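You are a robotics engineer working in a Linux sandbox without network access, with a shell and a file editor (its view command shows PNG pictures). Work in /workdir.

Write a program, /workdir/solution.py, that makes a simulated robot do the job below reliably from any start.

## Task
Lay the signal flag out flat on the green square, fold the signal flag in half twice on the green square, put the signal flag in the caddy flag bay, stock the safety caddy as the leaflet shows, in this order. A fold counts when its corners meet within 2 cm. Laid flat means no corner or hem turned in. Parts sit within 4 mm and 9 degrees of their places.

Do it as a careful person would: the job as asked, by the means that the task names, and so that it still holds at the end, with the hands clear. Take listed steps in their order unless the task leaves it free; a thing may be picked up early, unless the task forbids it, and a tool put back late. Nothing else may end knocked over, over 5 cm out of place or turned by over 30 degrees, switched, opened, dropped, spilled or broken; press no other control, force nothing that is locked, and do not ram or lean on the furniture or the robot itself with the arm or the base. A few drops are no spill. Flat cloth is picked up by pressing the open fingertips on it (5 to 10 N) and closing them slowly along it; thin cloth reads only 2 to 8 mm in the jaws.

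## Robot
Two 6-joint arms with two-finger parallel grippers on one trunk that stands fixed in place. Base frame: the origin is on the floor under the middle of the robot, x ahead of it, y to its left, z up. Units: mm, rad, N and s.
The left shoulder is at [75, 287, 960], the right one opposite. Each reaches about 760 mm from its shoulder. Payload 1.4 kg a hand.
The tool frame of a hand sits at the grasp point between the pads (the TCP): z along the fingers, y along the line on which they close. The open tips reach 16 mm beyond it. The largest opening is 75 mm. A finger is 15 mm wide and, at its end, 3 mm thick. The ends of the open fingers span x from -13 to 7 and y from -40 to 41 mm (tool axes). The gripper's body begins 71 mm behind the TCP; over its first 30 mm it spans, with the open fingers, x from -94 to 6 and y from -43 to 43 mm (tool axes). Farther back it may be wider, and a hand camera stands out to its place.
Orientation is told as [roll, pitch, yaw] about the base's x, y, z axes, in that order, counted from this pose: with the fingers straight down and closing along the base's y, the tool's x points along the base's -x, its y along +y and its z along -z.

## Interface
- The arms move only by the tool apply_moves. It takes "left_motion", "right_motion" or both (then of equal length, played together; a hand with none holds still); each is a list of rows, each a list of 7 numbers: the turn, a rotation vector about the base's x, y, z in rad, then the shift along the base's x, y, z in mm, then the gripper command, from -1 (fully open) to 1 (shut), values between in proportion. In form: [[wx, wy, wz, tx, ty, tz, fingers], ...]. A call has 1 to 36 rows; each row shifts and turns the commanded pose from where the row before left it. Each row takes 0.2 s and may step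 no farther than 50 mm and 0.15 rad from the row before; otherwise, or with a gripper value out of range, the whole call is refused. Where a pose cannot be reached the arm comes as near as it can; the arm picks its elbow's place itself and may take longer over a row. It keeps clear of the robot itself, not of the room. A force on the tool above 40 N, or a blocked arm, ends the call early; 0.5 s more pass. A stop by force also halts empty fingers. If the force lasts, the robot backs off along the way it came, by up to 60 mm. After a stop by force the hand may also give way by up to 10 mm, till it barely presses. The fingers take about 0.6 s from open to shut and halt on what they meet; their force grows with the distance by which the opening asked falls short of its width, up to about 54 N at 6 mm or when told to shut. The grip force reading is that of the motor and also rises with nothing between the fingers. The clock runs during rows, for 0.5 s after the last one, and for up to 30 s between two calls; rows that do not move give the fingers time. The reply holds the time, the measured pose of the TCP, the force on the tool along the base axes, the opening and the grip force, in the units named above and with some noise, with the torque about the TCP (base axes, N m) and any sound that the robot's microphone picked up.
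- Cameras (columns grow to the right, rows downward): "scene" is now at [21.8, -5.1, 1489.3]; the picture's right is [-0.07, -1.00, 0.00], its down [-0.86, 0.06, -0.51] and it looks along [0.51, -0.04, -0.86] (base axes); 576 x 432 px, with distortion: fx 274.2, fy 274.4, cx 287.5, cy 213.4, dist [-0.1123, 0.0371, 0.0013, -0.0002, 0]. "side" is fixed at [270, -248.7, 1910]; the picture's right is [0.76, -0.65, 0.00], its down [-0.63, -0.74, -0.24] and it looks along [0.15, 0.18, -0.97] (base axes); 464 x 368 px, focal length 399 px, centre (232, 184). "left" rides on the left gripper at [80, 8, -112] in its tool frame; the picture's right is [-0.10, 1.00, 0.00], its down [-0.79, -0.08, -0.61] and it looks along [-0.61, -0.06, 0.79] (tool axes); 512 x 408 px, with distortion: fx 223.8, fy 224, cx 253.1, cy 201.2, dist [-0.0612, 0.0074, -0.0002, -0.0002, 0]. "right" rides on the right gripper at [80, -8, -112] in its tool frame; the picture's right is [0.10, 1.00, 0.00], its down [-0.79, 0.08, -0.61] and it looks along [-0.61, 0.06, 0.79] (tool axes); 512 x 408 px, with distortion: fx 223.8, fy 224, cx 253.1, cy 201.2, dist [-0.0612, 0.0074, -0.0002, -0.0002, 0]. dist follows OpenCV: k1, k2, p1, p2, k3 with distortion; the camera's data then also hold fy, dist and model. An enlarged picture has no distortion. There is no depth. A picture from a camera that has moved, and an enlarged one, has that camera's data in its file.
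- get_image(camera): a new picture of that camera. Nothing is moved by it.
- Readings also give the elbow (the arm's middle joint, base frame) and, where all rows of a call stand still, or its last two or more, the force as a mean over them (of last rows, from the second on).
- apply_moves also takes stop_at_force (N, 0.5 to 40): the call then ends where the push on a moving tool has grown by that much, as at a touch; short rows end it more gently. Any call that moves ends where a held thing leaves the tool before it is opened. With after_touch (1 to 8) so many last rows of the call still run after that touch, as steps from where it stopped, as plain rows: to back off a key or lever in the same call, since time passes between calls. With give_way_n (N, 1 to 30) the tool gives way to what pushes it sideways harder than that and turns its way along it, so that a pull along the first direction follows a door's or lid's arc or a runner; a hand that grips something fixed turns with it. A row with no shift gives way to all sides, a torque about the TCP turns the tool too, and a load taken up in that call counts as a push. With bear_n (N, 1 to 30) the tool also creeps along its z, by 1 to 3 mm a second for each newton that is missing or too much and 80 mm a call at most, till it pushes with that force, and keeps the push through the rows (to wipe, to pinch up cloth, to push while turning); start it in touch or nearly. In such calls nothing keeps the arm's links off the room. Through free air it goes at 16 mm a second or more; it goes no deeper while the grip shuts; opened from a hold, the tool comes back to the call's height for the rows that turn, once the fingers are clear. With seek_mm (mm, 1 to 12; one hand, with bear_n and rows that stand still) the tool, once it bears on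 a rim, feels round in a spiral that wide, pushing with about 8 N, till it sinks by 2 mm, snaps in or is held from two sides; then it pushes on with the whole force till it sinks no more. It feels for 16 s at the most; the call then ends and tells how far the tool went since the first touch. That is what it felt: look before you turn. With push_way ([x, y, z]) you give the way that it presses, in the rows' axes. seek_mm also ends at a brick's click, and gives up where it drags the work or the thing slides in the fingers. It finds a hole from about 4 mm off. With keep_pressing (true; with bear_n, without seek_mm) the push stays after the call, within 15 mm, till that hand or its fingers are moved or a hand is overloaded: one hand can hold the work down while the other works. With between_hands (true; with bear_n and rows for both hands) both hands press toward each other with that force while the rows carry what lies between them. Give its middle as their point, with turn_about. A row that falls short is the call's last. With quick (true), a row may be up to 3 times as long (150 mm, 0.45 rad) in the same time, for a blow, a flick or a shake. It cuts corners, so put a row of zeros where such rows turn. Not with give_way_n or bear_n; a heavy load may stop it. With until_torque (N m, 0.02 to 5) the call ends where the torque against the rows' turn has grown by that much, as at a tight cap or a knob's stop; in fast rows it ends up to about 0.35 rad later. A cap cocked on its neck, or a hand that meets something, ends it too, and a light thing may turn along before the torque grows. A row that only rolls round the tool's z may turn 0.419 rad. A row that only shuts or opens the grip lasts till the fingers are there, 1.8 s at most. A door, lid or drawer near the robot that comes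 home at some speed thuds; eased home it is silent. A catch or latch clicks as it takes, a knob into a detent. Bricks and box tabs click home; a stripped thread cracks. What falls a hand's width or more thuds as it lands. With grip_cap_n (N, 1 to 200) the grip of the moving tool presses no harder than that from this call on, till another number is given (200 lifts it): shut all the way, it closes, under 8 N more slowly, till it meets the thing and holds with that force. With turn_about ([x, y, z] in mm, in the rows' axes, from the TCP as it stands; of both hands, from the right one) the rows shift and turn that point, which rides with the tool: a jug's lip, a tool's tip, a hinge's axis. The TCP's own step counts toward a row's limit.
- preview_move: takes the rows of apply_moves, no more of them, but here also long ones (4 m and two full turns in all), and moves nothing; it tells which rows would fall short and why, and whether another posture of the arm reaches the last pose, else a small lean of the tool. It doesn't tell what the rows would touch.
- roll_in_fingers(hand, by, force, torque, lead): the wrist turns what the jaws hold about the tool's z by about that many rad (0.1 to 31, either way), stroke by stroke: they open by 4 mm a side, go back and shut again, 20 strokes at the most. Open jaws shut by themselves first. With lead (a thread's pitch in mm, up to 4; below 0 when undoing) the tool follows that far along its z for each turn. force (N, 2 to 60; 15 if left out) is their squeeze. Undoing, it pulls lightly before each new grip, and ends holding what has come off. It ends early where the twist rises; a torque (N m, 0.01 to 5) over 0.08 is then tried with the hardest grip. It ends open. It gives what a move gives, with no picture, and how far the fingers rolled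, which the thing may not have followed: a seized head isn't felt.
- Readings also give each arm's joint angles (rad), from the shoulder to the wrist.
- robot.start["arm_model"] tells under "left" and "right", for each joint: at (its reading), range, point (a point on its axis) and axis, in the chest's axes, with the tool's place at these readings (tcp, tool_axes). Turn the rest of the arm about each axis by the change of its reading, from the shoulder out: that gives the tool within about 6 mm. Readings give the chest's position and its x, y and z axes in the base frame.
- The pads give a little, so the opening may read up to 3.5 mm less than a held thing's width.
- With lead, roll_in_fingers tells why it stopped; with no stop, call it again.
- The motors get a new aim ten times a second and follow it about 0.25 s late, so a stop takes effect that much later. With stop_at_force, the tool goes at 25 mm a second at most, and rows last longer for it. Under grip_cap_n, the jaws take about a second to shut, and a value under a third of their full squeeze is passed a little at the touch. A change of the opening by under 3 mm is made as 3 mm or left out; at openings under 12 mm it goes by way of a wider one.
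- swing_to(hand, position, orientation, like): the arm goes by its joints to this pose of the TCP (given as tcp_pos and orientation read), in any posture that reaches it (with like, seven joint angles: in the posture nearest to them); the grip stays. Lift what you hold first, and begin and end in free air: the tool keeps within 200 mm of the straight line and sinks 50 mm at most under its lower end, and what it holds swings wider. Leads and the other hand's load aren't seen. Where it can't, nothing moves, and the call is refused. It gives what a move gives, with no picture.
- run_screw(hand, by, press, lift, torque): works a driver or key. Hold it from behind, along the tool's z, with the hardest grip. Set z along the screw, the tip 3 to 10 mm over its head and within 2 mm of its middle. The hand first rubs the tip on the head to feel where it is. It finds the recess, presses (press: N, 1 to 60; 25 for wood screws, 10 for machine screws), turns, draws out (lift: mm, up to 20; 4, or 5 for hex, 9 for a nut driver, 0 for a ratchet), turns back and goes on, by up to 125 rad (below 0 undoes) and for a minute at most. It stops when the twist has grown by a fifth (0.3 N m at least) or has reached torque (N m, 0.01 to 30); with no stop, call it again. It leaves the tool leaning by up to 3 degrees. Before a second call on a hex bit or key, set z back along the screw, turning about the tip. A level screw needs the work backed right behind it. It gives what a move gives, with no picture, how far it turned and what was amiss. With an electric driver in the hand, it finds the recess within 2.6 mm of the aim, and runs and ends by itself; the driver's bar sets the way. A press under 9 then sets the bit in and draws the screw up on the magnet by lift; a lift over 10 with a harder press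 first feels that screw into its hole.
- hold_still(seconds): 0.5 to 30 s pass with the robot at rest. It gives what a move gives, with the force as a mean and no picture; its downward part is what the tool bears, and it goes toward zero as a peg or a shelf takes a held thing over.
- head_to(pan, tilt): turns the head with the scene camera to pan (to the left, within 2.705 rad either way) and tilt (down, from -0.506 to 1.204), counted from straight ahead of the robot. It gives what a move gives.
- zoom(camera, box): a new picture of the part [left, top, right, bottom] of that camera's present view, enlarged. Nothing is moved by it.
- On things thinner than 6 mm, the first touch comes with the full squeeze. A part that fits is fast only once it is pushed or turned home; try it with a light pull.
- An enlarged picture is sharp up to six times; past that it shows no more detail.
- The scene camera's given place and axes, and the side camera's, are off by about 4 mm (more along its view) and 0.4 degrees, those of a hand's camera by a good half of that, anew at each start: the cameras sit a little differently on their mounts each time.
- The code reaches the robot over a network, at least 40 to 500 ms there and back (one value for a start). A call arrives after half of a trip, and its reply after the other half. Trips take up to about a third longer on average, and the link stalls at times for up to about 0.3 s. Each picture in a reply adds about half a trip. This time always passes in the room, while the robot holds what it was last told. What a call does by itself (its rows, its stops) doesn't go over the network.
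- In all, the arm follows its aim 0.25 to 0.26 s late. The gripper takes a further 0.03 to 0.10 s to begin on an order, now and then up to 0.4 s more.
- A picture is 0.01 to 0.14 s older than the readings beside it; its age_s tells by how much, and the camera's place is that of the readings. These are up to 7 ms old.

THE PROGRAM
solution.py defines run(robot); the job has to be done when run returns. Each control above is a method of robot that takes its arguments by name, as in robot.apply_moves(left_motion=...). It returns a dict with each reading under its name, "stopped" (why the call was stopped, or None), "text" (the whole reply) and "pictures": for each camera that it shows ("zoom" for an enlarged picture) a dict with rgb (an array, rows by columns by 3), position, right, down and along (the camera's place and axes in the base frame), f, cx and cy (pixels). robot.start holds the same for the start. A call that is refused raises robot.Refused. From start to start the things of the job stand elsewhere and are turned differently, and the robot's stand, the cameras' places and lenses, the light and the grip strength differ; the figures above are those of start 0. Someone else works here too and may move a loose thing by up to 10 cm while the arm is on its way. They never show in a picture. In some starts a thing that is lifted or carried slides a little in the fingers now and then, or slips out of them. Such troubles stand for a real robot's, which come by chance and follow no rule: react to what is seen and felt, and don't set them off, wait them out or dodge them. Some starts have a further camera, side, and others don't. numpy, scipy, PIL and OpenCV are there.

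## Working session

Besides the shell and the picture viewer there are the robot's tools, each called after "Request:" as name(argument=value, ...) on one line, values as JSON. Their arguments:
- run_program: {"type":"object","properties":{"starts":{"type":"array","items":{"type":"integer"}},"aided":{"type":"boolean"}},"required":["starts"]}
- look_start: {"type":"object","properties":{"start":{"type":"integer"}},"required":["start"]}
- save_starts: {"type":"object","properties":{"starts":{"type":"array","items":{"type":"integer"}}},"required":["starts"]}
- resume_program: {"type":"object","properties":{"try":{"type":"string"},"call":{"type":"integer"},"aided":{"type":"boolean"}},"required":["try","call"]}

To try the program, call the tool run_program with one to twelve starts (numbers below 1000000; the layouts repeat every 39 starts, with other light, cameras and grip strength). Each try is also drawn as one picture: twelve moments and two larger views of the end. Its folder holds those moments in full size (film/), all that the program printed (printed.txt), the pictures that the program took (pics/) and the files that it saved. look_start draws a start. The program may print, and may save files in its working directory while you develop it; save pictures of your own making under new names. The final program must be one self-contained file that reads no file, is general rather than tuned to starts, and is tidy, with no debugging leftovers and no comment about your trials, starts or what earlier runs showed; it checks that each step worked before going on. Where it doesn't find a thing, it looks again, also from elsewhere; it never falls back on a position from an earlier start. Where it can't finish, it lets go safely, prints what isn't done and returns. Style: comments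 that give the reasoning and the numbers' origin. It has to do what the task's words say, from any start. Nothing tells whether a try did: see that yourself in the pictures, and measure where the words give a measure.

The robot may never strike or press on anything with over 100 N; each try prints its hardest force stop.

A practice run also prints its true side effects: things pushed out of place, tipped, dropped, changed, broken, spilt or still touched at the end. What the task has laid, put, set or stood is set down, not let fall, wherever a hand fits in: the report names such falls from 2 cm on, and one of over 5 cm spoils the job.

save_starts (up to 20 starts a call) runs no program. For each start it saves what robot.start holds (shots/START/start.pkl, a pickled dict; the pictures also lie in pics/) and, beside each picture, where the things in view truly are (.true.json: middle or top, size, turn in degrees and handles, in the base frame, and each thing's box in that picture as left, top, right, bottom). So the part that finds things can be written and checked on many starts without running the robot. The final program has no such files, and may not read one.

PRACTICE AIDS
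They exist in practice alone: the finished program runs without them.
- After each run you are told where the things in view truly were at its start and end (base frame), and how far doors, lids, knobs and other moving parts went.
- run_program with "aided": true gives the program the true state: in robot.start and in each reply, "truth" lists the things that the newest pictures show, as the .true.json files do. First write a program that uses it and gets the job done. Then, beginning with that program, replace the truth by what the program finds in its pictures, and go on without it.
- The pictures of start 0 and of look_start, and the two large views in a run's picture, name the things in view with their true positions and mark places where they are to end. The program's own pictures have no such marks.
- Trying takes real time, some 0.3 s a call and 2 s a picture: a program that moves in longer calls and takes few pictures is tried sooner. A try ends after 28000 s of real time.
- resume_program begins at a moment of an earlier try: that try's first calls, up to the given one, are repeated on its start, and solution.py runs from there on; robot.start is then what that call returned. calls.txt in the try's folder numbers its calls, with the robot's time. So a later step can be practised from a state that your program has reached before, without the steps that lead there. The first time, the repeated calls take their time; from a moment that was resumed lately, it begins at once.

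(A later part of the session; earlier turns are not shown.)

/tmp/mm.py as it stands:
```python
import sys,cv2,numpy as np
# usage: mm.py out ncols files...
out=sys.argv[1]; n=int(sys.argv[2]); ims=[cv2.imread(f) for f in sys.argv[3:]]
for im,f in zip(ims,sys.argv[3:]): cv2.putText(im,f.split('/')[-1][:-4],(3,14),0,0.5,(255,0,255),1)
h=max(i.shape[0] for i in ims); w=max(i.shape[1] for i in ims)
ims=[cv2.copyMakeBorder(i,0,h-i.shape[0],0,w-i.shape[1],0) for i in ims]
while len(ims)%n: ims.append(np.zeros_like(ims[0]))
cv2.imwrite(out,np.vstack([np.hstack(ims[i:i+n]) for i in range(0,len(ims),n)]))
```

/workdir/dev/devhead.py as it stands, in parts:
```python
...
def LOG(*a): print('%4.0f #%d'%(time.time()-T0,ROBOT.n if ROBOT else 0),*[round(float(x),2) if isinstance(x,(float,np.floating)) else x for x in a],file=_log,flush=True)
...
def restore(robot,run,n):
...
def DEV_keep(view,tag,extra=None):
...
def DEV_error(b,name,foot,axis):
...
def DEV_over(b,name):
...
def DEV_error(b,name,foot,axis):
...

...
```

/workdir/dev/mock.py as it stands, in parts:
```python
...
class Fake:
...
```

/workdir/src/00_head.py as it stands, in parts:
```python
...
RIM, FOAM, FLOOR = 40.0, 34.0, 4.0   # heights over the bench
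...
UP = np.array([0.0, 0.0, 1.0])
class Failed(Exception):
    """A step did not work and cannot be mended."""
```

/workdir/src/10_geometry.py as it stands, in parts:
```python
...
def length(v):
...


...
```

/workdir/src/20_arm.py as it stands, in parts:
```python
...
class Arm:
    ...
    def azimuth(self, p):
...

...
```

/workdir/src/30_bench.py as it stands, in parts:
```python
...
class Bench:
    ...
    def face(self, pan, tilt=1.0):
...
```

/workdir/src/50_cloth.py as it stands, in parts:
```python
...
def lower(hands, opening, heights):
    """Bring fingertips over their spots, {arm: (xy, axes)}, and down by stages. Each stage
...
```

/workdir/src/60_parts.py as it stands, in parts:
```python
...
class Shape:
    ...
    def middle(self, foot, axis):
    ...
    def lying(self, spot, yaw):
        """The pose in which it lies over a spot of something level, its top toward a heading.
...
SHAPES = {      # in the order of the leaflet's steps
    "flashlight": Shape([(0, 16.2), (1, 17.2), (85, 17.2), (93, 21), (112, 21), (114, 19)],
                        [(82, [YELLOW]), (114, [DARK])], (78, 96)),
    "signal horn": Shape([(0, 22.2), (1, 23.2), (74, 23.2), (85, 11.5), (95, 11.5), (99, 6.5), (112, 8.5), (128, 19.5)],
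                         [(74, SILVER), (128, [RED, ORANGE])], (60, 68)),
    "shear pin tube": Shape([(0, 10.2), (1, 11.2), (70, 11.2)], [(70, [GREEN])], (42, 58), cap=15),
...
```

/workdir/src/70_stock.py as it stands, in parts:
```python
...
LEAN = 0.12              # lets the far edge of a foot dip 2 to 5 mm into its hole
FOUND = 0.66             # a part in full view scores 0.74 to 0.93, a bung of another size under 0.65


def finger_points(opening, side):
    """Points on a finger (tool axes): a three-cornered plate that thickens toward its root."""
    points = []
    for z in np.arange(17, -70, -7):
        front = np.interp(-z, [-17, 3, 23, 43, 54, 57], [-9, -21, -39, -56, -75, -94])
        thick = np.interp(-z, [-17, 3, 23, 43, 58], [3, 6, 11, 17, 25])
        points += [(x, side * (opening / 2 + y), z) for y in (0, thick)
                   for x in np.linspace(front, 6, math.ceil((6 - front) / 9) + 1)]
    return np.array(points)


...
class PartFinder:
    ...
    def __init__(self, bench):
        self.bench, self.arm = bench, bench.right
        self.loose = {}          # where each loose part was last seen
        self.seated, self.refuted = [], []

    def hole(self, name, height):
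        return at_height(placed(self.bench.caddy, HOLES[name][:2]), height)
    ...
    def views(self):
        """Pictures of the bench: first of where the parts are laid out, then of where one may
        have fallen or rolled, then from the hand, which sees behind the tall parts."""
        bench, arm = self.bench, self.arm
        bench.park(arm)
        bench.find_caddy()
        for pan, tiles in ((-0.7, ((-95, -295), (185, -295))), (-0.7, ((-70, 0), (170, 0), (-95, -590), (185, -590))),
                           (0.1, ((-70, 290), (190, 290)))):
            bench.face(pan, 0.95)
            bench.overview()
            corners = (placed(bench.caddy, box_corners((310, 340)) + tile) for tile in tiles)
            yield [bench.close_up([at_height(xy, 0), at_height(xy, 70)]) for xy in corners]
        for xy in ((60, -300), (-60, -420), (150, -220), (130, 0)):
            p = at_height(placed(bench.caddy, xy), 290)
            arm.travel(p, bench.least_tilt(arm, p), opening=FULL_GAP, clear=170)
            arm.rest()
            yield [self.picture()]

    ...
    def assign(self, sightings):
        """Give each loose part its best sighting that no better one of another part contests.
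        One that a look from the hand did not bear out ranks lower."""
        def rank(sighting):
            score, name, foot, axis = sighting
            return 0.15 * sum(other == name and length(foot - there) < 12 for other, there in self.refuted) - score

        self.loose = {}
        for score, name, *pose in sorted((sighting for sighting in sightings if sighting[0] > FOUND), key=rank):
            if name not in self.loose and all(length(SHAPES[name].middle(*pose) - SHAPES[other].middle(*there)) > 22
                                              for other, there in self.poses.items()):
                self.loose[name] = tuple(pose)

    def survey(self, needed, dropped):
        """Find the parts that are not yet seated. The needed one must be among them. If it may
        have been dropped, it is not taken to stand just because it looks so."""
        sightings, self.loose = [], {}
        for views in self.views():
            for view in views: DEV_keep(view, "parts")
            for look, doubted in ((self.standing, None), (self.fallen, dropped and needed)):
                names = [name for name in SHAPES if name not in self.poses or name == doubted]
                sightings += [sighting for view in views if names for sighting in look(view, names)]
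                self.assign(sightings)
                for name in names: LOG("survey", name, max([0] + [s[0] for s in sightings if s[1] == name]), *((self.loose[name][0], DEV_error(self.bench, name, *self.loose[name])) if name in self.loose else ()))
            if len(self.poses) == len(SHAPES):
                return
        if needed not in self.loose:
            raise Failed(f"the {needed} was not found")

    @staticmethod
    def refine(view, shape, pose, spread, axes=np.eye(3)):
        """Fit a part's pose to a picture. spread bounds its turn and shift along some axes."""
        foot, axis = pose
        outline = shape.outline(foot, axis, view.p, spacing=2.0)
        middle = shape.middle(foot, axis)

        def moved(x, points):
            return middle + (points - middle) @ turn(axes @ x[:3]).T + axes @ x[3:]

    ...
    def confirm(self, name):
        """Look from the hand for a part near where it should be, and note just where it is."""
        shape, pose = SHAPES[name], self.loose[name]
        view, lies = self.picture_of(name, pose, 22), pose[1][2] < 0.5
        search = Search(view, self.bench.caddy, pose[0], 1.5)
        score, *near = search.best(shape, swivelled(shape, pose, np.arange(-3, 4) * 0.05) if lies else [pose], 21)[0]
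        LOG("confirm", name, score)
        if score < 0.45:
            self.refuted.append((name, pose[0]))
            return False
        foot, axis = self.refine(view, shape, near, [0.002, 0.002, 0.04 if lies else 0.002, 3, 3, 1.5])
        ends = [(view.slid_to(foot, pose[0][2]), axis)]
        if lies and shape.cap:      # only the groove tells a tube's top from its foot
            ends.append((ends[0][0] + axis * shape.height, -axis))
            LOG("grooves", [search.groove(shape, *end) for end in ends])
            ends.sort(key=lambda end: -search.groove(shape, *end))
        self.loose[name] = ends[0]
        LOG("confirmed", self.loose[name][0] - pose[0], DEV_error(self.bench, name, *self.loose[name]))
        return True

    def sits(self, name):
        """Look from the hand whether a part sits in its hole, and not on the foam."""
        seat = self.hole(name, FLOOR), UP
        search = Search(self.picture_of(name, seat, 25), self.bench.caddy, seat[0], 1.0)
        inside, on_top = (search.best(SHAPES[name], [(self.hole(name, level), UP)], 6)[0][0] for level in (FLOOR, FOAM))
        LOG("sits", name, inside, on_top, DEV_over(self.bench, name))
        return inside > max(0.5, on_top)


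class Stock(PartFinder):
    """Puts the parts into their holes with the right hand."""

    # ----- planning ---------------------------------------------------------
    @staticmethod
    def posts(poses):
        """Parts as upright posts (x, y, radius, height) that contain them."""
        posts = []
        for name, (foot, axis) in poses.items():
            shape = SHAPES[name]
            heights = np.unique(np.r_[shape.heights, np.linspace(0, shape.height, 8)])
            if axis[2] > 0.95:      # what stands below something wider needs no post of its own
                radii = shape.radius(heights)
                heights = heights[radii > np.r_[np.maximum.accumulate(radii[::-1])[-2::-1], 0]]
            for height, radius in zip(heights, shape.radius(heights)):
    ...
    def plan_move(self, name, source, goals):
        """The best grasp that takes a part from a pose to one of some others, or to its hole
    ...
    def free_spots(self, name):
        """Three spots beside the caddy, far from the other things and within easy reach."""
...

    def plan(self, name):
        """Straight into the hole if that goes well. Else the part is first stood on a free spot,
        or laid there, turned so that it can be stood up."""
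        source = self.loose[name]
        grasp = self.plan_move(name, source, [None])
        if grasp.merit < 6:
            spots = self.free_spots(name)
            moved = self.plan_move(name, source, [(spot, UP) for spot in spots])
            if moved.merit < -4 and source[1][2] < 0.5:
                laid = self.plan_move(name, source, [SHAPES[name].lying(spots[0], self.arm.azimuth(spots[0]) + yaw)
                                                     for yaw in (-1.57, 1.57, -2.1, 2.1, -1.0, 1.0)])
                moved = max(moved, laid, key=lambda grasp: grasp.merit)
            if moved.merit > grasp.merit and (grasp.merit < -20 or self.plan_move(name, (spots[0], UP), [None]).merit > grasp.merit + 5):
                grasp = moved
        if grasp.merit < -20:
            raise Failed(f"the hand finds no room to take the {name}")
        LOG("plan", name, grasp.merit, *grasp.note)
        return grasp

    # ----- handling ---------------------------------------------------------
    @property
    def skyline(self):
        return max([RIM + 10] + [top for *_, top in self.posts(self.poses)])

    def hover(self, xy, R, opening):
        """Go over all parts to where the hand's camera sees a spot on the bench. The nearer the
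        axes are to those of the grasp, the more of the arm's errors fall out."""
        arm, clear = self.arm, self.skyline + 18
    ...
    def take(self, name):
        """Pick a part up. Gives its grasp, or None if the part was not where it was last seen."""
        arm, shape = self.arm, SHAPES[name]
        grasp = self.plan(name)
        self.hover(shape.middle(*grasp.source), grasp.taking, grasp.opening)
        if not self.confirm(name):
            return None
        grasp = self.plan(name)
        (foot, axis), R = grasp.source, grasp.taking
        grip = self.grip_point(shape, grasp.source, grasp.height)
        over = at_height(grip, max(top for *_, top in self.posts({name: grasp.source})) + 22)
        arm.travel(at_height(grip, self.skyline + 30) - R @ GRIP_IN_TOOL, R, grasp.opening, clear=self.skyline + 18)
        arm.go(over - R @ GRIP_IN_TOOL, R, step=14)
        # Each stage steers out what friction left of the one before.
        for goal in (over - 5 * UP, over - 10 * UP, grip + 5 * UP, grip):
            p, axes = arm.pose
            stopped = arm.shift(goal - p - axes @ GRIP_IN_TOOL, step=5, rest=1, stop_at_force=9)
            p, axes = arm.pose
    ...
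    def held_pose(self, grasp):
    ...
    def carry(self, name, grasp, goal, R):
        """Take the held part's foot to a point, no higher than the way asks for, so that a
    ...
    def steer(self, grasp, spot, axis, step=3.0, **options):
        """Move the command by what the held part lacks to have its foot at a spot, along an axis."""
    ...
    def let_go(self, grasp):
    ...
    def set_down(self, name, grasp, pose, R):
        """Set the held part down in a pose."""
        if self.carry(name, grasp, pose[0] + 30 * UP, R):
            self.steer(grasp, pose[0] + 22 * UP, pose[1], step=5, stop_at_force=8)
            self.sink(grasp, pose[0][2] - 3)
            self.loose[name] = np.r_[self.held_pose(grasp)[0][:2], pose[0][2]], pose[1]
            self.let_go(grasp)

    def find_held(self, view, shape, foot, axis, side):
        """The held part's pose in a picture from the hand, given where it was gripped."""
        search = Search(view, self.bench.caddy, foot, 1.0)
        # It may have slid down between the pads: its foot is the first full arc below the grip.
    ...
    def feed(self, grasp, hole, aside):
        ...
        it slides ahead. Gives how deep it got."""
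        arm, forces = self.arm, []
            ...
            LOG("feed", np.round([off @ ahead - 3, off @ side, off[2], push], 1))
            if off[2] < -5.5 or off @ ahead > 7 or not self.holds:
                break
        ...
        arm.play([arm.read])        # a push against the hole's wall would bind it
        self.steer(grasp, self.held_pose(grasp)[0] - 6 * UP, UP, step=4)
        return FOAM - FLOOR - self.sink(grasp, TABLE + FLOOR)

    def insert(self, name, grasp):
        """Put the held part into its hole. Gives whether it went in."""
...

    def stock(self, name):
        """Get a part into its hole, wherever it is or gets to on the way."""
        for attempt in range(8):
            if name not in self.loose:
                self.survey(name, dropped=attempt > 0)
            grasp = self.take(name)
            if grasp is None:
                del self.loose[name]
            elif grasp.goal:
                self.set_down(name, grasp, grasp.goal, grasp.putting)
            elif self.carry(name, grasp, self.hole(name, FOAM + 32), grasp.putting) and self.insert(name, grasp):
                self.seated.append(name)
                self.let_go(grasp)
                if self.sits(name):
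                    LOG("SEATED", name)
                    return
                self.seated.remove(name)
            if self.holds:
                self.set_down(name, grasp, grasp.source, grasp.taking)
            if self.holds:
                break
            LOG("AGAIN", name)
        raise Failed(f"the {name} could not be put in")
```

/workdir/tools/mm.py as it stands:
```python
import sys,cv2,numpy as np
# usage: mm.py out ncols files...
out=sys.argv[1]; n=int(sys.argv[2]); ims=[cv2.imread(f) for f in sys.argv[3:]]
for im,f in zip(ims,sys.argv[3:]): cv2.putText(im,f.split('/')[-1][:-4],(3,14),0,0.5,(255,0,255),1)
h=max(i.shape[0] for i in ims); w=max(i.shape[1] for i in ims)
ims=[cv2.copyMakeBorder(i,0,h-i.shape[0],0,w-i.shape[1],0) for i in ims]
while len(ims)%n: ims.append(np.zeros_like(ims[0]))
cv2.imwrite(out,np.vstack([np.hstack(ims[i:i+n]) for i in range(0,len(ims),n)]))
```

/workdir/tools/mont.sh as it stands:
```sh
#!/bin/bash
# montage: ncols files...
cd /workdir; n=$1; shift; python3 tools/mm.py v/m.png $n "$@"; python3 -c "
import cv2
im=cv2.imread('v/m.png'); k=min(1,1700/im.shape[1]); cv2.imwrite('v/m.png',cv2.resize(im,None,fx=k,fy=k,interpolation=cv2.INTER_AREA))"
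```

```bash
cd /workdir && cat /tmp/sv.txt | tail -22; python3 - <<'E'
import re,glob,numpy as np
np.set_printoptions(precision=1,suppress=True,linewidth=200)
def C(l):
    m=re.findall(r'(-?\d+),(-?\d+),(-?\d+)',l); return np.array(m,float) if len(m)==4 else None
R=[]
for d in sorted(glob.glob('runs/13[456]_start*')):
    last=None
    for l in open(d+'/log.txt'):
        if 'FOLDED' in l and C(l) is not None: last=C(l)
        if 'MARK one' in l and last is not None:
            o=last; r=np.r_[(o[0]-o[3])[:2],(o[1]-o[2])[:2]]
            print(d[5:],r,o[:,2], np.round(o[0,:2]-o[1,:2]))
            if abs(r).max()<30 and o[0,1]>o[1,1]: R.append(r)
            break
R=np.array(R); print(len(R),R.mean(0),R.std(0)); print(np.corrcoef(R.T).round(2))
E
cat dev/e136.py | tail -12
```

```text
135_start22  0.82/0.27 0.82/0.39 0.85/0.22 0.90/0.53@-100,-360 0.77/0.58@227,-187 0.76/0.60@231,-195 0.81/0.61@247,-208 0.90/0.63@268,-42
135_start24  0.74/0.35 0.85/0.48 0.93/0.44 0.25/0.26 0.80/0.48 0.76/0.49 0.81/0.50 0.89/0.61@-33,-429
135_start25  0.83/0.42 0.84/0.51 0.91/0.65@182,-371 0.91/0.35 0.78/0.55@116,-240 0.72/0.54@154,-182 0.82/0.55@181,-279 0.84/0.72@278,-200
135_start26  0.84/0.29 0.84/0.40 0.86/0.54@59,-182 0.81/0.23 0.76/0.53@218,-159 0.81/0.57@222,-167 0.79/0.63@210,-165 0.91/0.53@59,-268
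135_start27  0.84/0.30 0.83/0.42 0.91/0.15 0.89/0.41 0.66/0.50 0.80/0.65@175,-234 0.81/0.53@-123,-304 0.89/0.71@126,-445
135_start29  0.84/0.29 0.81/0.53@68,-429 0.92/0.32 0.81/0.25 0.79/0.50 0.76/0.46 0.76/0.49 0.92/0.58@-7,-376
135_start31  0.84/0.38 0.83/0.42 0.92/0.45 0.85/0.62@-190,-303 0.76/0.50 0.78/0.58@115,-325 0.85/0.61@-219,-294 0.92/0.55@-61,15
135_start32  0.82/0.38 0.83/0.53@15,-273 0.89/0.49 0.82/0.31 0.78/0.56@-205,-388 0.79/0.62@182,-685 0.83/0.63@184,-681 0.89/0.57@351,-118
135_start33  0.80/0.37 0.82/0.44 0.90/0.22 0.87/0.70@249,-254 0.81/0.55@-146,-323 0.74/0.52 0.77/0.52 0.90/0.49
133_start13  0.82/0.32 0.87/0.45 0.93/0.31 0.75/0.39 0.85/0.57@-10,-145 0.89/0.56@181,-684 0.78/0.60@50,-273 0.88/0.59@298,-59
133_start14  0.79/0.24 0.85/0.46 0.93/0.17 0.00/0.39 0.87/0.49 0.84/0.51 0.56/0.56@-216,-252 0.92/0.45
133_start15  0.81/0.30 0.85/0.44 0.92/0.44 0.79/0.57@-114,-180 0.80/0.55@250,-340 0.64/0.56@-210,-380 0.86/0.56@135,-380 0.93/0.58@60,-472
133_start17  0.83/0.19 0.87/0.39 0.91/0.23 0.74/0.17 0.79/0.49 0.84/0.49 0.83/0.54@239,-384 0.93/0.66@354,-101
133_start18  0.75/0.39 0.87/0.45 0.91/0.28 0.55/0.15 0.84/0.52 0.88/0.55@-19,-138 0.46/0.65@65,-291 0.92/0.52
133_start19  0.80/0.34 0.84/0.46 0.93/0.20 0.64/0.26 0.80/0.49 0.00/0.51 0.80/0.49 0.86/0.63@270,-188
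133_start20  0.85/0.28 0.85/0.51 0.92/0.50 0.88/0.63@119,-391 0.84/0.50 0.79/0.53@-93,-137 0.76/0.60@188,-681 0.89/0.59@340,-76
134_start1 [ 7.  5. -2.  3.] [0. 0. 1. 8.] [ 10. 373.]
134_start10 [2. 3. 0. 2.] [0. 0. 1. 2.] [ -3. 377.]
134_start11 [-1.  8. -3.  3.] [0. 0. 1. 1.] [  2. 378.]
134_start12 [ 1.  2. -7. -1.] [0. 0. 1. 1.] [ 15. 379.]
134_start16 [12. 16. 11.  7.] [ 4.  0.  1. 13.] [-24. 364.]
134_start2 [-17.   9.   0.  10.] [0. 0. 1. 0.] [  5. 375.]
134_start3 [ 0.  6. -4.  1.] [0. 0. 1. 1.] [  8. 377.]
134_start4 [ 3. 11. -8.  0.] [0. 0. 0. 6.] [ 14. 366.]
134_start5 [-7.  6. -7.  1.] [0. 0. 1. 0.] [ -6. 377.]
134_start6 [5. 9. 0. 5.] [5. 0. 1. 3.] [  4. 373.]
134_start7 [  2.  -5. -12.  -4.] [0. 0. 3. 0.] [ 15. 374.]
134_start8 [13.  6. -4.  0.] [ 0.  0.  1. 20.] [ 11. 376.]
135_start22 [4. 6. 7. 7.] [0. 0. 1. 2.] [  4. 372.]
135_start23 [-252.  -64.  -48.   33.] [ 0. 12.  4.  0.] [-247.  229.]
135_start24 [ 1.  0. -4.  1.] [2. 0. 1. 2.] [  4. 374.]
135_start25 [ 1. 13. -2.  3.] [0. 0. 1. 4.] [  5. 375.]
135_start26 [5. 3. 4. 3.] [0. 0. 1. 5.] [  0. 375.]
135_start27 [ 5.  0. -1.  3.] [0. 0. 1. 2.] [  0. 371.]
135_start28 [   4.   44. -171.  121.] [0. 0. 1. 5.] [262. 257.]
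135_start29 [ 6.  6.  5. -1.] [0. 0. 1. 1.] [-11. 376.]
135_start30 [-44.   8.  -6.   0.] [0. 4. 0. 0.] [-37. 350.]
135_start31 [-2.  8.  7.  7.] [3. 0. 1. 4.] [-21. 374.]
135_start32 [ 4.  1. -3.  4.] [0. 0. 2. 1.] [ 14. 372.]
135_start33 [ 4.  7. -2.  6.] [0. 0. 0. 2.] [  3. 371.]
136_start10 [ -1. -11.  13.  -6.] [1. 0. 0. 0.] [  25. -377.]
136_start11 [ 2. -9.  4. -3.] [1. 0. 0. 0.] [   7. -378.]
136_start12 [ 6.  2. -3.  0.] [0. 1. 0. 0.] [  18. -375.]
136_start13 [-6. -7.  6. -7.] [0. 0. 0. 0.] [  11. -375.]
136_start15 [-4. -1. 10. -8.] [1. 0. 0. 0.] [  14. -370.]
136_start16 [  4. -10.   4. -10.] [3. 1. 0. 0.] [  14. -365.]
136_start17 [-2. -5. 11. -2.] [0. 0. 0. 0.] [  -7. -371.]
136_start18 [-13.  -2.  -3.  -7.] [1. 1. 0. 0.] [ -14. -368.]
136_start19 [11. -1.  2. -4.] [0. 0. 0. 0.] [   7. -370.]
136_start8 [ 9. -7.  4. -2.] [1. 0. 0. 0.] [  16. -377.]
21 [ 2.3  5.7 -1.2  2.9] [6.1 4.6 5.4 3.3]
[[ 1.   0.   0.2 -0.3]
 [ 0.   1.   0.5  0.5]
 [ 0.2  0.5  1.   0.7]
 [-0.3  0.5  0.7  1. ]]
            flag=w.lay_flat(); mark(b,'flat')
            if not w.fold_lengthwise(flag): LOG('FAILED slip'); return
            strip=w.look_folded(); mark(b,'one')
            for k in range(2):
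                held=w.fold_across(strip); strip=w.look_folded()
                if held: break
                V.update(bite=52,over=8); LOG('RETRY')
            mark(b,'two')
            if held and time.time()-T0<1450:
                V.update(over=0,mock=1); w.stow(strip); w.in_bay()
        except Failed as e: LOG('FAILED',e)
    except SystemExit: LOG('LIMIT')
```

```bash
cd /workdir && pkill -f t_sv.py; cat > /tmp/lay.py <<'E'
exec(open('/workdir/dev/mock.py').read())
d='135_start27'; n=[int(l.split()[1][1:]) for l in open('/workdir/runs/'+d+'/log.txt') if 'MARK flashlight' in l][0]
f=Fake(); s=restore(f,d,n)
import time
for name in ('signal horn','small bung'):
  spots=s.free_spots(name); print(spots)
  for sp in spots[:2]:
    t=time.time(); out=[]
    for yaw in np.radians([0,60,90,120,150,180,-150,-120,-90,-60]):
        pose=SHAPES[name].lying(sp,s.arm.azimuth(sp)+yaw)
        g=s.plan_move(name,pose,[(sp,UP)]); out.append(round(g.merit))if g.merit>-99 else out.append(None)
    print(name,out,time.time()-t,flush=True)
E
OMP_NUM_THREADS=1 python3 /tmp/lay.py
```

```text
[array([ 264.98, -585.01,  740.  ]), array([ 344.84, -524.82,  740.  ]), array([ 444.5 , -384.58,  740.  ])]
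signal horn [14, -17, 13, 13, 13, 13, 13, 13, 13, 13] 23.084141492843628
signal horn [-21, -3, 13, 13, 13, 13, 13, 13, 13, -3] 21.938299417495728
[array([ 265.03, -605.01,  740.  ]), array([ 444.5 , -384.58,  740.  ]), array([ 584.79, -504.24,  740.  ])]
small bung [None, -31, 2, -19, 3, 3, 3, 8, 8, 8] 15.882044076919556
small bung [None, -14, -6, -6, -6, -5, -6, -15, -6, -23] 17.23207402229309
```

```bash
cd /workdir && python3 - <<'E'
import re,glob,collections,numpy as np
D=collections.defaultdict(list);B=[]
for f in glob.glob('runs/1[23]*_start*/log.txt'):
    for l in open(f):
        m=re.search(r'sits (.*?) ([\d.]+) ([\d.]+) true .* z (-?\d+) tilt (\d+)',l)
        if m:
            if int(m[4])<-26 and int(m[5])<6: D[m[1]].append((float(m[2]),float(m[3])))
            else: B.append((f[5:16],m[0]))
for k,v in D.items(): v=np.array(v); print(k,len(v),np.sort(v[:,0])[:5],np.sort(v[:,0]-v[:,1])[:4].round(2))
print(*B,sep='\n')
E
grep -h " confirm " runs/1[23]*_start*/log.txt | awk '{print $NF}' | sort -n | head -30 | tr '\n' ' '; python3 - <<'E'
import re,glob
n=0;out=[]
for f in glob.glob('/workdir/runs/13*_start*/log.txt'):
    last=None
    for l in open(f):
        m=re.search(r'feed \[(.*)\]',l)
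        if m: last=[float(x) for x in m[1].split()]
        m=re.search(r'depth ([-\d.]+) attempt',l)
        if m and last:
            n+=1
            if last[2]>=-5.5 or float(m[1])<20: out.append((last,float(m[1])))
print(n,*out,sep='\n')
E
```

```text
flashlight 29 [0.66 0.66 0.66 0.67 0.67] [0.31 0.31 0.32 0.32]
signal horn 25 [0.65 0.72 0.72 0.75 0.75] [0.27 0.27 0.28 0.28]
shear pin tube 25 [0.56 0.57 0.61 0.63 0.66] [0.11 0.13 0.16 0.17]
spare plug tube 24 [0.83 0.83 0.84 0.84 0.85] [0.17 0.22 0.22 0.23]
large bung 21 [0.88 0.88 0.88 0.88 0.89] [0.4  0.4  0.41 0.41]
medium bung 21 [0.84 0.85 0.87 0.88 0.88] [0.43 0.43 0.46 0.46]
small bung 20 [0.85 0.87 0.87 0.87 0.88] [0.48 0.49 0.52 0.52]
patch tub 21 [0.64 0.73 0.75 0.75 0.8 ] [0.15 0.18 0.21 0.23]
('133_start15', 'sits signal horn 0.44 0.48 true [-8.2 -4. ] z -2 tilt 4')
('135_start31', 'sits small bung 0.58 0.52 true [-12.2   6.1] z -4 tilt 87')
('133_start17', 'sits patch tub 0.44 0.3 true [-16.2 -11.9] z -18 tilt 68')
0 0 0 0 0 0 0 0 0 0 0 0 0 0 0 0 0 0 0 0 0 0 0 0 0 0 0 0 0 0 Traceback (most recent call last):
  File "<stdin>", line 7, in <module>
ValueError: could not convert string to float: ']'
```

```bash
cd /workdir && python3 - <<'E'
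p='/workdir/src/70_stock.py'; s=open(p).read()
def rep(a,b,cnt=1):
    global s
    assert s.count(a)>=1,a
    s=s.replace(a,b)
rep('''        self.seated, self.refuted = [], []
''','''        self.seated, self.refuted = [], []
        self.upset = False       # until a move goes wrong, all parts stand beside the caddy
''')
old=s[s.index("        for pan, tiles in ((-0.7, ((-95"):s.index("            bench.face(pan, 0.95)")]
rep(old,'''        sweeps = [(-0.7, ((-95, -295), (185, -295))), (-0.7, ((-70, 0), (170, 0), (-95, -590), (185, -590))),
                  (0.1, ((-70, 290), (190, 290)))]
        for pan, tiles in sweeps if self.upset else sweeps[:1]:
''')
rep('''        One that a look from the hand did not bear out ranks lower."""''','''        One that the hand did not bear out ranks lower."""''')
rep("return 0.15 * sum(other","return 0.25 * sum(other")
old=s[s.index("    def survey(self, needed, dropped):"):s.index("    @staticmethod\n    def refine")]
rep(old,'''    def survey(self, doubted=None):
        """Find the parts that are not yet seated. One that may have been dropped is not taken
        to stand just because it looks so."""
        sightings, self.loose = [], {}
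        for views in self.views():
            for view in views: DEV_keep(view, "parts")
            for look, also in [(self.standing, None)] + [(self.fallen, doubted)] * self.upset:
                names = [name for name in SHAPES if name not in self.poses or name == also]
                sightings += [sighting for view in views if names for sighting in look(view, names)]
                self.assign(sightings)
                for name in names: LOG("survey", name, max([0] + [s[0] for s in sightings if s[1] == name]), *((self.loose[name][0], DEV_error(self.bench, name, *self.loose[name])) if name in self.loose else ()))
            if len(self.poses) == len(SHAPES):
                return

''')
rep('''        if score < 0.45:
            self.refuted.append((name, pose[0]))
            return False''','''        if score < 0.45:
            return False''')
rep("return inside > max(0.5, on_top)","return inside > max(0.6, on_top + 0.1)")
old=s[s.index("    def plan(self, name):"):s.index("    # ----- handling ----")]
rep(old,'''    def plan(self, name):
        """Straight into the hole if that goes well. Else the part is first stood on a free spot,
        or laid there across the arm, from where it can be stood up. None if there is no room."""
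        source = self.loose[name]
        grasp = self.plan_move(name, source, [None])
        if grasp.merit < 6:
            spots = self.free_spots(name)
            moved = self.plan_move(name, source, [(spot, UP) for spot in spots])
            if moved.merit < (NO_ROOM if name in self.laid else -4) and source[1][2] < 0.5:
                laid = self.plan_move(name, source, [SHAPES[name].lying(spots[0], self.arm.azimuth(spots[0]) + yaw)
                                                     for yaw in (-1.57, 1.57, -2.1, 2.1, 3.14)])
                moved = max(moved, laid, key=lambda grasp: grasp.merit)
            if moved.merit > grasp.merit and (
                    grasp.merit < NO_ROOM or self.plan_move(name, (spots[0], UP), [None]).merit > grasp.merit + 5):
                grasp = moved
        LOG("plan", name, grasp.merit, *getattr(grasp, "note", ()))
        return grasp if grasp.merit > NO_ROOM else None

''')
rep('''

def finger_points(''','''NO_ROOM = -20.0          # a grasp's merit where the hand would reach about 7 mm into something


def finger_points(''')
s=s.replace("0.65\nNO_ROOM","0.65\nNO_ROOM").replace("under 0.65NO_ROOM","under 0.65\nNO_ROOM")
rep('''    """Puts the parts into their holes with the right hand."""
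''','''    """Puts the parts into their holes with the right hand."""

    def __init__(self, bench):
        super().__init__(bench)
        self.laid = set()        # fallen parts that have been turned on the bench
''')
rep('''        grasp = self.plan(name)
        self.hover(shape.middle(*grasp.source), grasp.taking, grasp.opening)
        if not self.confirm(name):
            return None
        grasp = self.plan(name)
''','''        grasp = self.plan(name)
        if grasp:
            self.hover(shape.middle(*grasp.source), grasp.taking, grasp.opening)
            grasp = self.confirm(name) and self.plan(name)
        if not grasp:
            return None
''')
rep('''        """Pick a part up. Gives its grasp, or None if the part was not where it was last seen."""''','''        """Pick a part up. Gives its grasp, or None if it could not be had where it was last seen."""''')
rep('''            self.let_go(grasp)

    def find_held''','''            self.let_go(grasp)
            if pose[1][2] < 0.5:
                self.laid.add(name)

    def find_held''')
rep('''        self.steer(grasp, self.held_pose(grasp)[0] - 6 * UP, UP, step=4)
''','''        # One that has not plainly dipped in may stand on the rim: it is righted without a push.
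        self.steer(grasp, self.held_pose(grasp)[0] - 6 * UP * (off[2] < -5.5), UP, step=4)
''')
rep("off @ ahead > 7 or not","off @ ahead > 6 or not")
old=s[s.index("    def stock(self, name):"):]
rep(old,'''    def stock(self, name):
        """Get a part into its hole, wherever it is or gets to on the way."""
        for attempt in range(8):
            if name not in self.loose:
                self.upset |= attempt > 0
                self.survey(name if attempt else None)
            if name not in self.loose:
                if attempt:
                    raise Failed(f"the {name} was not found")
                continue
            foot = self.loose[name][0]
            if length(foot - self.hole(name, FLOOR)) < 4.5:     # it has dropped into its own hole
                self.seated.append(name)
                del self.loose[name]
                LOG("SEATED already", name, DEV_over(self.bench, name))
                return
            grasp = self.take(name)
            if grasp is None:
                self.refuted.append((name, foot))
                del self.loose[name]
            elif grasp.goal:
                self.set_down(name, grasp, grasp.goal, grasp.putting)
            elif self.carry(name, grasp, self.hole(name, FOAM + 32), grasp.putting) and self.insert(name, grasp):
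                self.seated.append(name)
                self.let_go(grasp)
                if self.sits(name):
                    LOG("SEATED", name)
                    return
                self.seated.remove(name)
            if self.holds:
                self.set_down(name, grasp, grasp.source, grasp.taking)
            if self.holds:
                break
            LOG("AGAIN", name)
        raise Failed(f"the {name} could not be put in")
''')
open(p,'w').write(s)
E
sed -n 1,12p src/70_stock.py; ls runs/135_start{23,28,30}/*.png | grep -E "lowered|folded|spread|up" | tail -30; for s in 23 28 30; do sed -n '/SLIPPED/,$p' runs/135_start$s/log.txt | grep -E "SLIP|lowered|FOLDED|spread_out|SPREAD|FAILED" | cut -c1-200 | head -9; done
```

```text
# ---------------------------------------------------------------------------
# Stocking the caddy
# ---------------------------------------------------------------------------
GRIP_IN_TOOL = np.array([-3.0, 0.0, 6.0])     # a held part's axis passes here, 10 mm inside the tips
LEAN = 0.12              # lets the far edge of a foot dip 2 to 5 mm into its hole
FOUND = 0.66             # a part in full view scores 0.74 to 0.93, a bung of another size under 0.65
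NO_ROOM = -20.0          # a grasp's merit where the hand would reach about 7 mm into something


def finger_points(opening, side):
    """Points on a finger (tool axes): a three-cornered plate that thickens toward its root."""
    points = []
runs/135_start28/s061_spread.png
runs/135_start28/s072_spread.png
runs/135_start28/s083_spread.png
runs/135_start28/s093_spread.png
runs/135_start28/s118_spread.png
runs/135_start28/s129_spread.png
runs/135_start28/s140_spread.png
runs/135_start28/s150_spread.png
runs/135_start28/s160_spread.png
runs/135_start28/s183_up.png
runs/135_start28/s185_lowered.png
runs/135_start28/s191_folded.png
runs/135_start28/s193_folded.png
runs/135_start28/s207_folded.png
runs/135_start30/s061_spread.png
runs/135_start30/s072_spread.png
runs/135_start30/s083_spread.png
runs/135_start30/s093_spread.png
runs/135_start30/s118_spread.png
runs/135_start30/s128_spread.png
runs/135_start30/s138_spread.png
runs/135_start30/s149_spread.png
runs/135_start30/s175_spread.png
runs/135_start30/s186_spread.png
runs/135_start30/s197_spread.png
runs/135_start30/s212_up.png
runs/135_start30/s214_lowered.png
runs/135_start30/s220_folded.png
runs/135_start30/s222_folded.png
runs/135_start30/s240_folded.png
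 820 #154 SLIPPED left 0
 888 #158    lowered 356,182,0 602,-47,14 653,-80,7 608,246,0 top 53 open 0.50 Bw 282 Cw 327
 914 #164 FOLDED [514. 106.  17.] [197. 324.] 356,182,0 603,-47,12 651,-80,4 608,246,0 top 54 open 0.51 {'AD': 260, 'BC': 60, 'AB': 336, 'DC': 329, 'AC': 395, 'BD': 293}
 916 #166 FOLDED [514. 106.  17.] [197. 324.] 356,182,0 603,-47,12 651,-80,4 608,246,0 top 54 open 0.51 {'AD': 260, 'BC': 60, 'AB': 336, 'DC': 329, 'AC': 395, 'BD': 293}
 916 #166 spread_out -1 dict_values([array([-46.11,  69.67]), array([-126.74,  124.26])]) 124.37
1041 #180 FOLDED [453.  95.  24.] [221. 306.] 252,142,-13 549,-34,5 625,-51,2 492,269,0 top 52 open 0.58 {'AD': 272, 'BC': 78, 'AB': 345, 'DC': 347, 'AC': 420, 'BD': 308}
1041 #180 spread_out 1 dict_values([array([-27.94,  95.45]), array([-122.93,  105.07])]) 201.61
1132 #193 SPREAD [502.  63.  26.] reach [94, 276, 316, 342, 26]  err [ 1.9  8.5 -1.8] | 288,158,0 570,-27,5 671,-33,5 532,288,0 top 46 open 0.64
1137 #197 SPREAD [471.  49.  25.] reach [26, 230, 280, 330, 342]  err [-28.8  -5.5  -2.7] | 288,158,0 570,-27,5 671,-33,5 532,288,0 top 46 open 0.64
1043 #181 SLIPPED right 0
1112 #185    lowered 601,396,1 334,144,0 505,23,1 588,358,4 top 43 open 0.50 Bw 169 Cw -31
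1152 #191 FOLDED [497. 203. -35.] [181. 348.] 596,401,0 334,144,0 505,23,1 592,357,5 top 44 open 0.50 {'AD': 44, 'BC': 209, 'AB': 368, 'DC': 345, 'AC': 388, 'BD': 335}
1154 #193 FOLDED [497. 203. -35.] [182. 348.] 596,401,0 334,144,0 505,23,1 592,357,5 top 44 open 0.50 {'AD': 44, 'BC': 209, 'AB': 368, 'DC': 345, 'AC': 388, 'BD': 335}
1154 #193 spread_out -1 dict_values([array([-96.56, 106.95]), array([-72.13,  40.71])]) 114.09
1283 #207 FOLDED [415. 243. -29.] [216. 299.] 505,465,0 244,209,0 463,79,1 520,422,10 top 40 open 0.58 {'AD': 47, 'BC': 255, 'AB': 366, 'DC': 348, 'AC': 389, 'BD': 348}
1283 #207 spread_out 1 dict_values([array([-128.07,  118.21]), array([-73.89,  77.71])]) 173.4
1426 #228 FAILED the flag was not found
1322 #210 SLIPPED left 3
1369 #214    lowered 529,304,0 575,-43,1 575,-46,1 573,296,0 top 60 open 0.25 Bw 333 Cw 336
1410 #220 FOLDED [546. 134.  -1.] [ 58. 334.] 529,304,0 566,-46,4 572,-46,0 573,296,0 top 62 open 0.26 {'AD': 45, 'BC': 7, 'AB': 352, 'DC': 342, 'AC': 352, 'BD': 342}
1411 #222 FOLDED [546. 134.  -2.] [ 58. 334.] 529,304,0 566,-46,4 572,-46,0 573,296,0 top 62 open 0.26 {'AD': 45, 'BC': 7, 'AB': 352, 'DC': 342, 'AC': 352, 'BD': 342}
1411 #222 spread_out -1 dict_values([array([-29.23,  30.31]), array([-25.24,  23.64])]) 275.96
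1647 #240 FOLDED [319. 132.   8.] [130. 325.] 262,314,0 291,-38,0 447,16,4 311,305,0 top 40 open 0.36 {'AD': 50, 'BC': 166, 'AB': 353, 'DC': 319, 'AC': 351, 'BD': 344}
1647 #240 spread_out 1 dict_values([array([-88.97, 105.03]), array([-40.58,  49.93])]) 234.49
1818 #261 FAILED the flag was not found
```

```bash
cd /workdir && tools/mont.sh 3 runs/135_start23/s164_folded.png runs/135_start28/s191_folded.png runs/135_start30/s220_folded.png runs/135_start23/s193_spread.png runs/135_start28/s207_folded.png runs/135_start30/s240_folded.png; python3 - <<'E'
import re,glob
# real slips in fold 1: when do they come?
n=0
for f in sorted(glob.glob('runs/1[0-3][0-9]_start*/trace.txt')):
    L=open(f).read().split('\n'); lg=open(f.replace('trace','log')).read()
    if 'MARK flat' in lg: n+=1
    for i,l in enumerate(L):
        if 'left the' in l or 'leaves' in l or 'slipped' in l or 'lost' in l:
            m=re.search(r'MARK stowed',lg); k=int(l.split()[0]); st=re.search(r'#(\d+) MARK stowed',lg)
            if 'MARK flat' in lg and not (st and k>int(st[1])): print(f[5:16],l[:200])
print(n)
E
```

```text
132_start2/ 152 354.9 left 25 {} [416.5, 230.4, 856.9] [0.11, -0.061, -1.538] [2.4, -0.8, -0.2] [-0.04, 0.01, 0.0] 0.0 0.0 stopped in row 13 (left hand): the held thing left the tool; the commanded pose is now th
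132_start2/ 152 354.9 right 25 {} [422.5, -108.5, 848.3] [-0.028, -0.004, 1.532] [-0.2, -0.4, -0.9] [0.06, 0.02, -0.01] 1.9 19.7 stopped in row 13 (left hand): the held thing left the tool; the commanded pose is 
132_start3/ 153 350.2 left 25 {} [414.8, 330.9, 826.2] [0.023, 0.037, 1.616] [1.3, 0.3, -1.6] [-0.02, -0.02, 0.02] 0.0 34.2 stopped in row 8 (left hand): the held thing left the tool; the commanded pose is now th
132_start3/ 153 350.2 right 25 {} [402.3, -13.0, 825.3] [0.059, -0.018, 1.508] [0.2, 0.0, 0.1] [0.03, 0.02, 0.01] 1.6 35.4 stopped in row 8 (left hand): the held thing left the tool; the commanded pose is now the
136_start9/ 179 373.0 left 30 {} [471.0, 395.5, 892.9] [-0.154, -0.021, 1.546] [1.9, -0.7, 0.4] [-0.02, 0.01, 0.02] 0.0 45.4 stopped in row 19 (left hand): the held thing left the tool; the commanded pose is now 
136_start9/ 179 373.0 right 30 {} [470.1, 54.7, 891.6] [-0.274, -0.166, 1.686] [-0.3, -0.2, -0.6] [0.01, 0.01, 0.03] 1.8 28.8 stopped in row 19 (left hand): the held thing left the tool; the commanded pose is now
69
```

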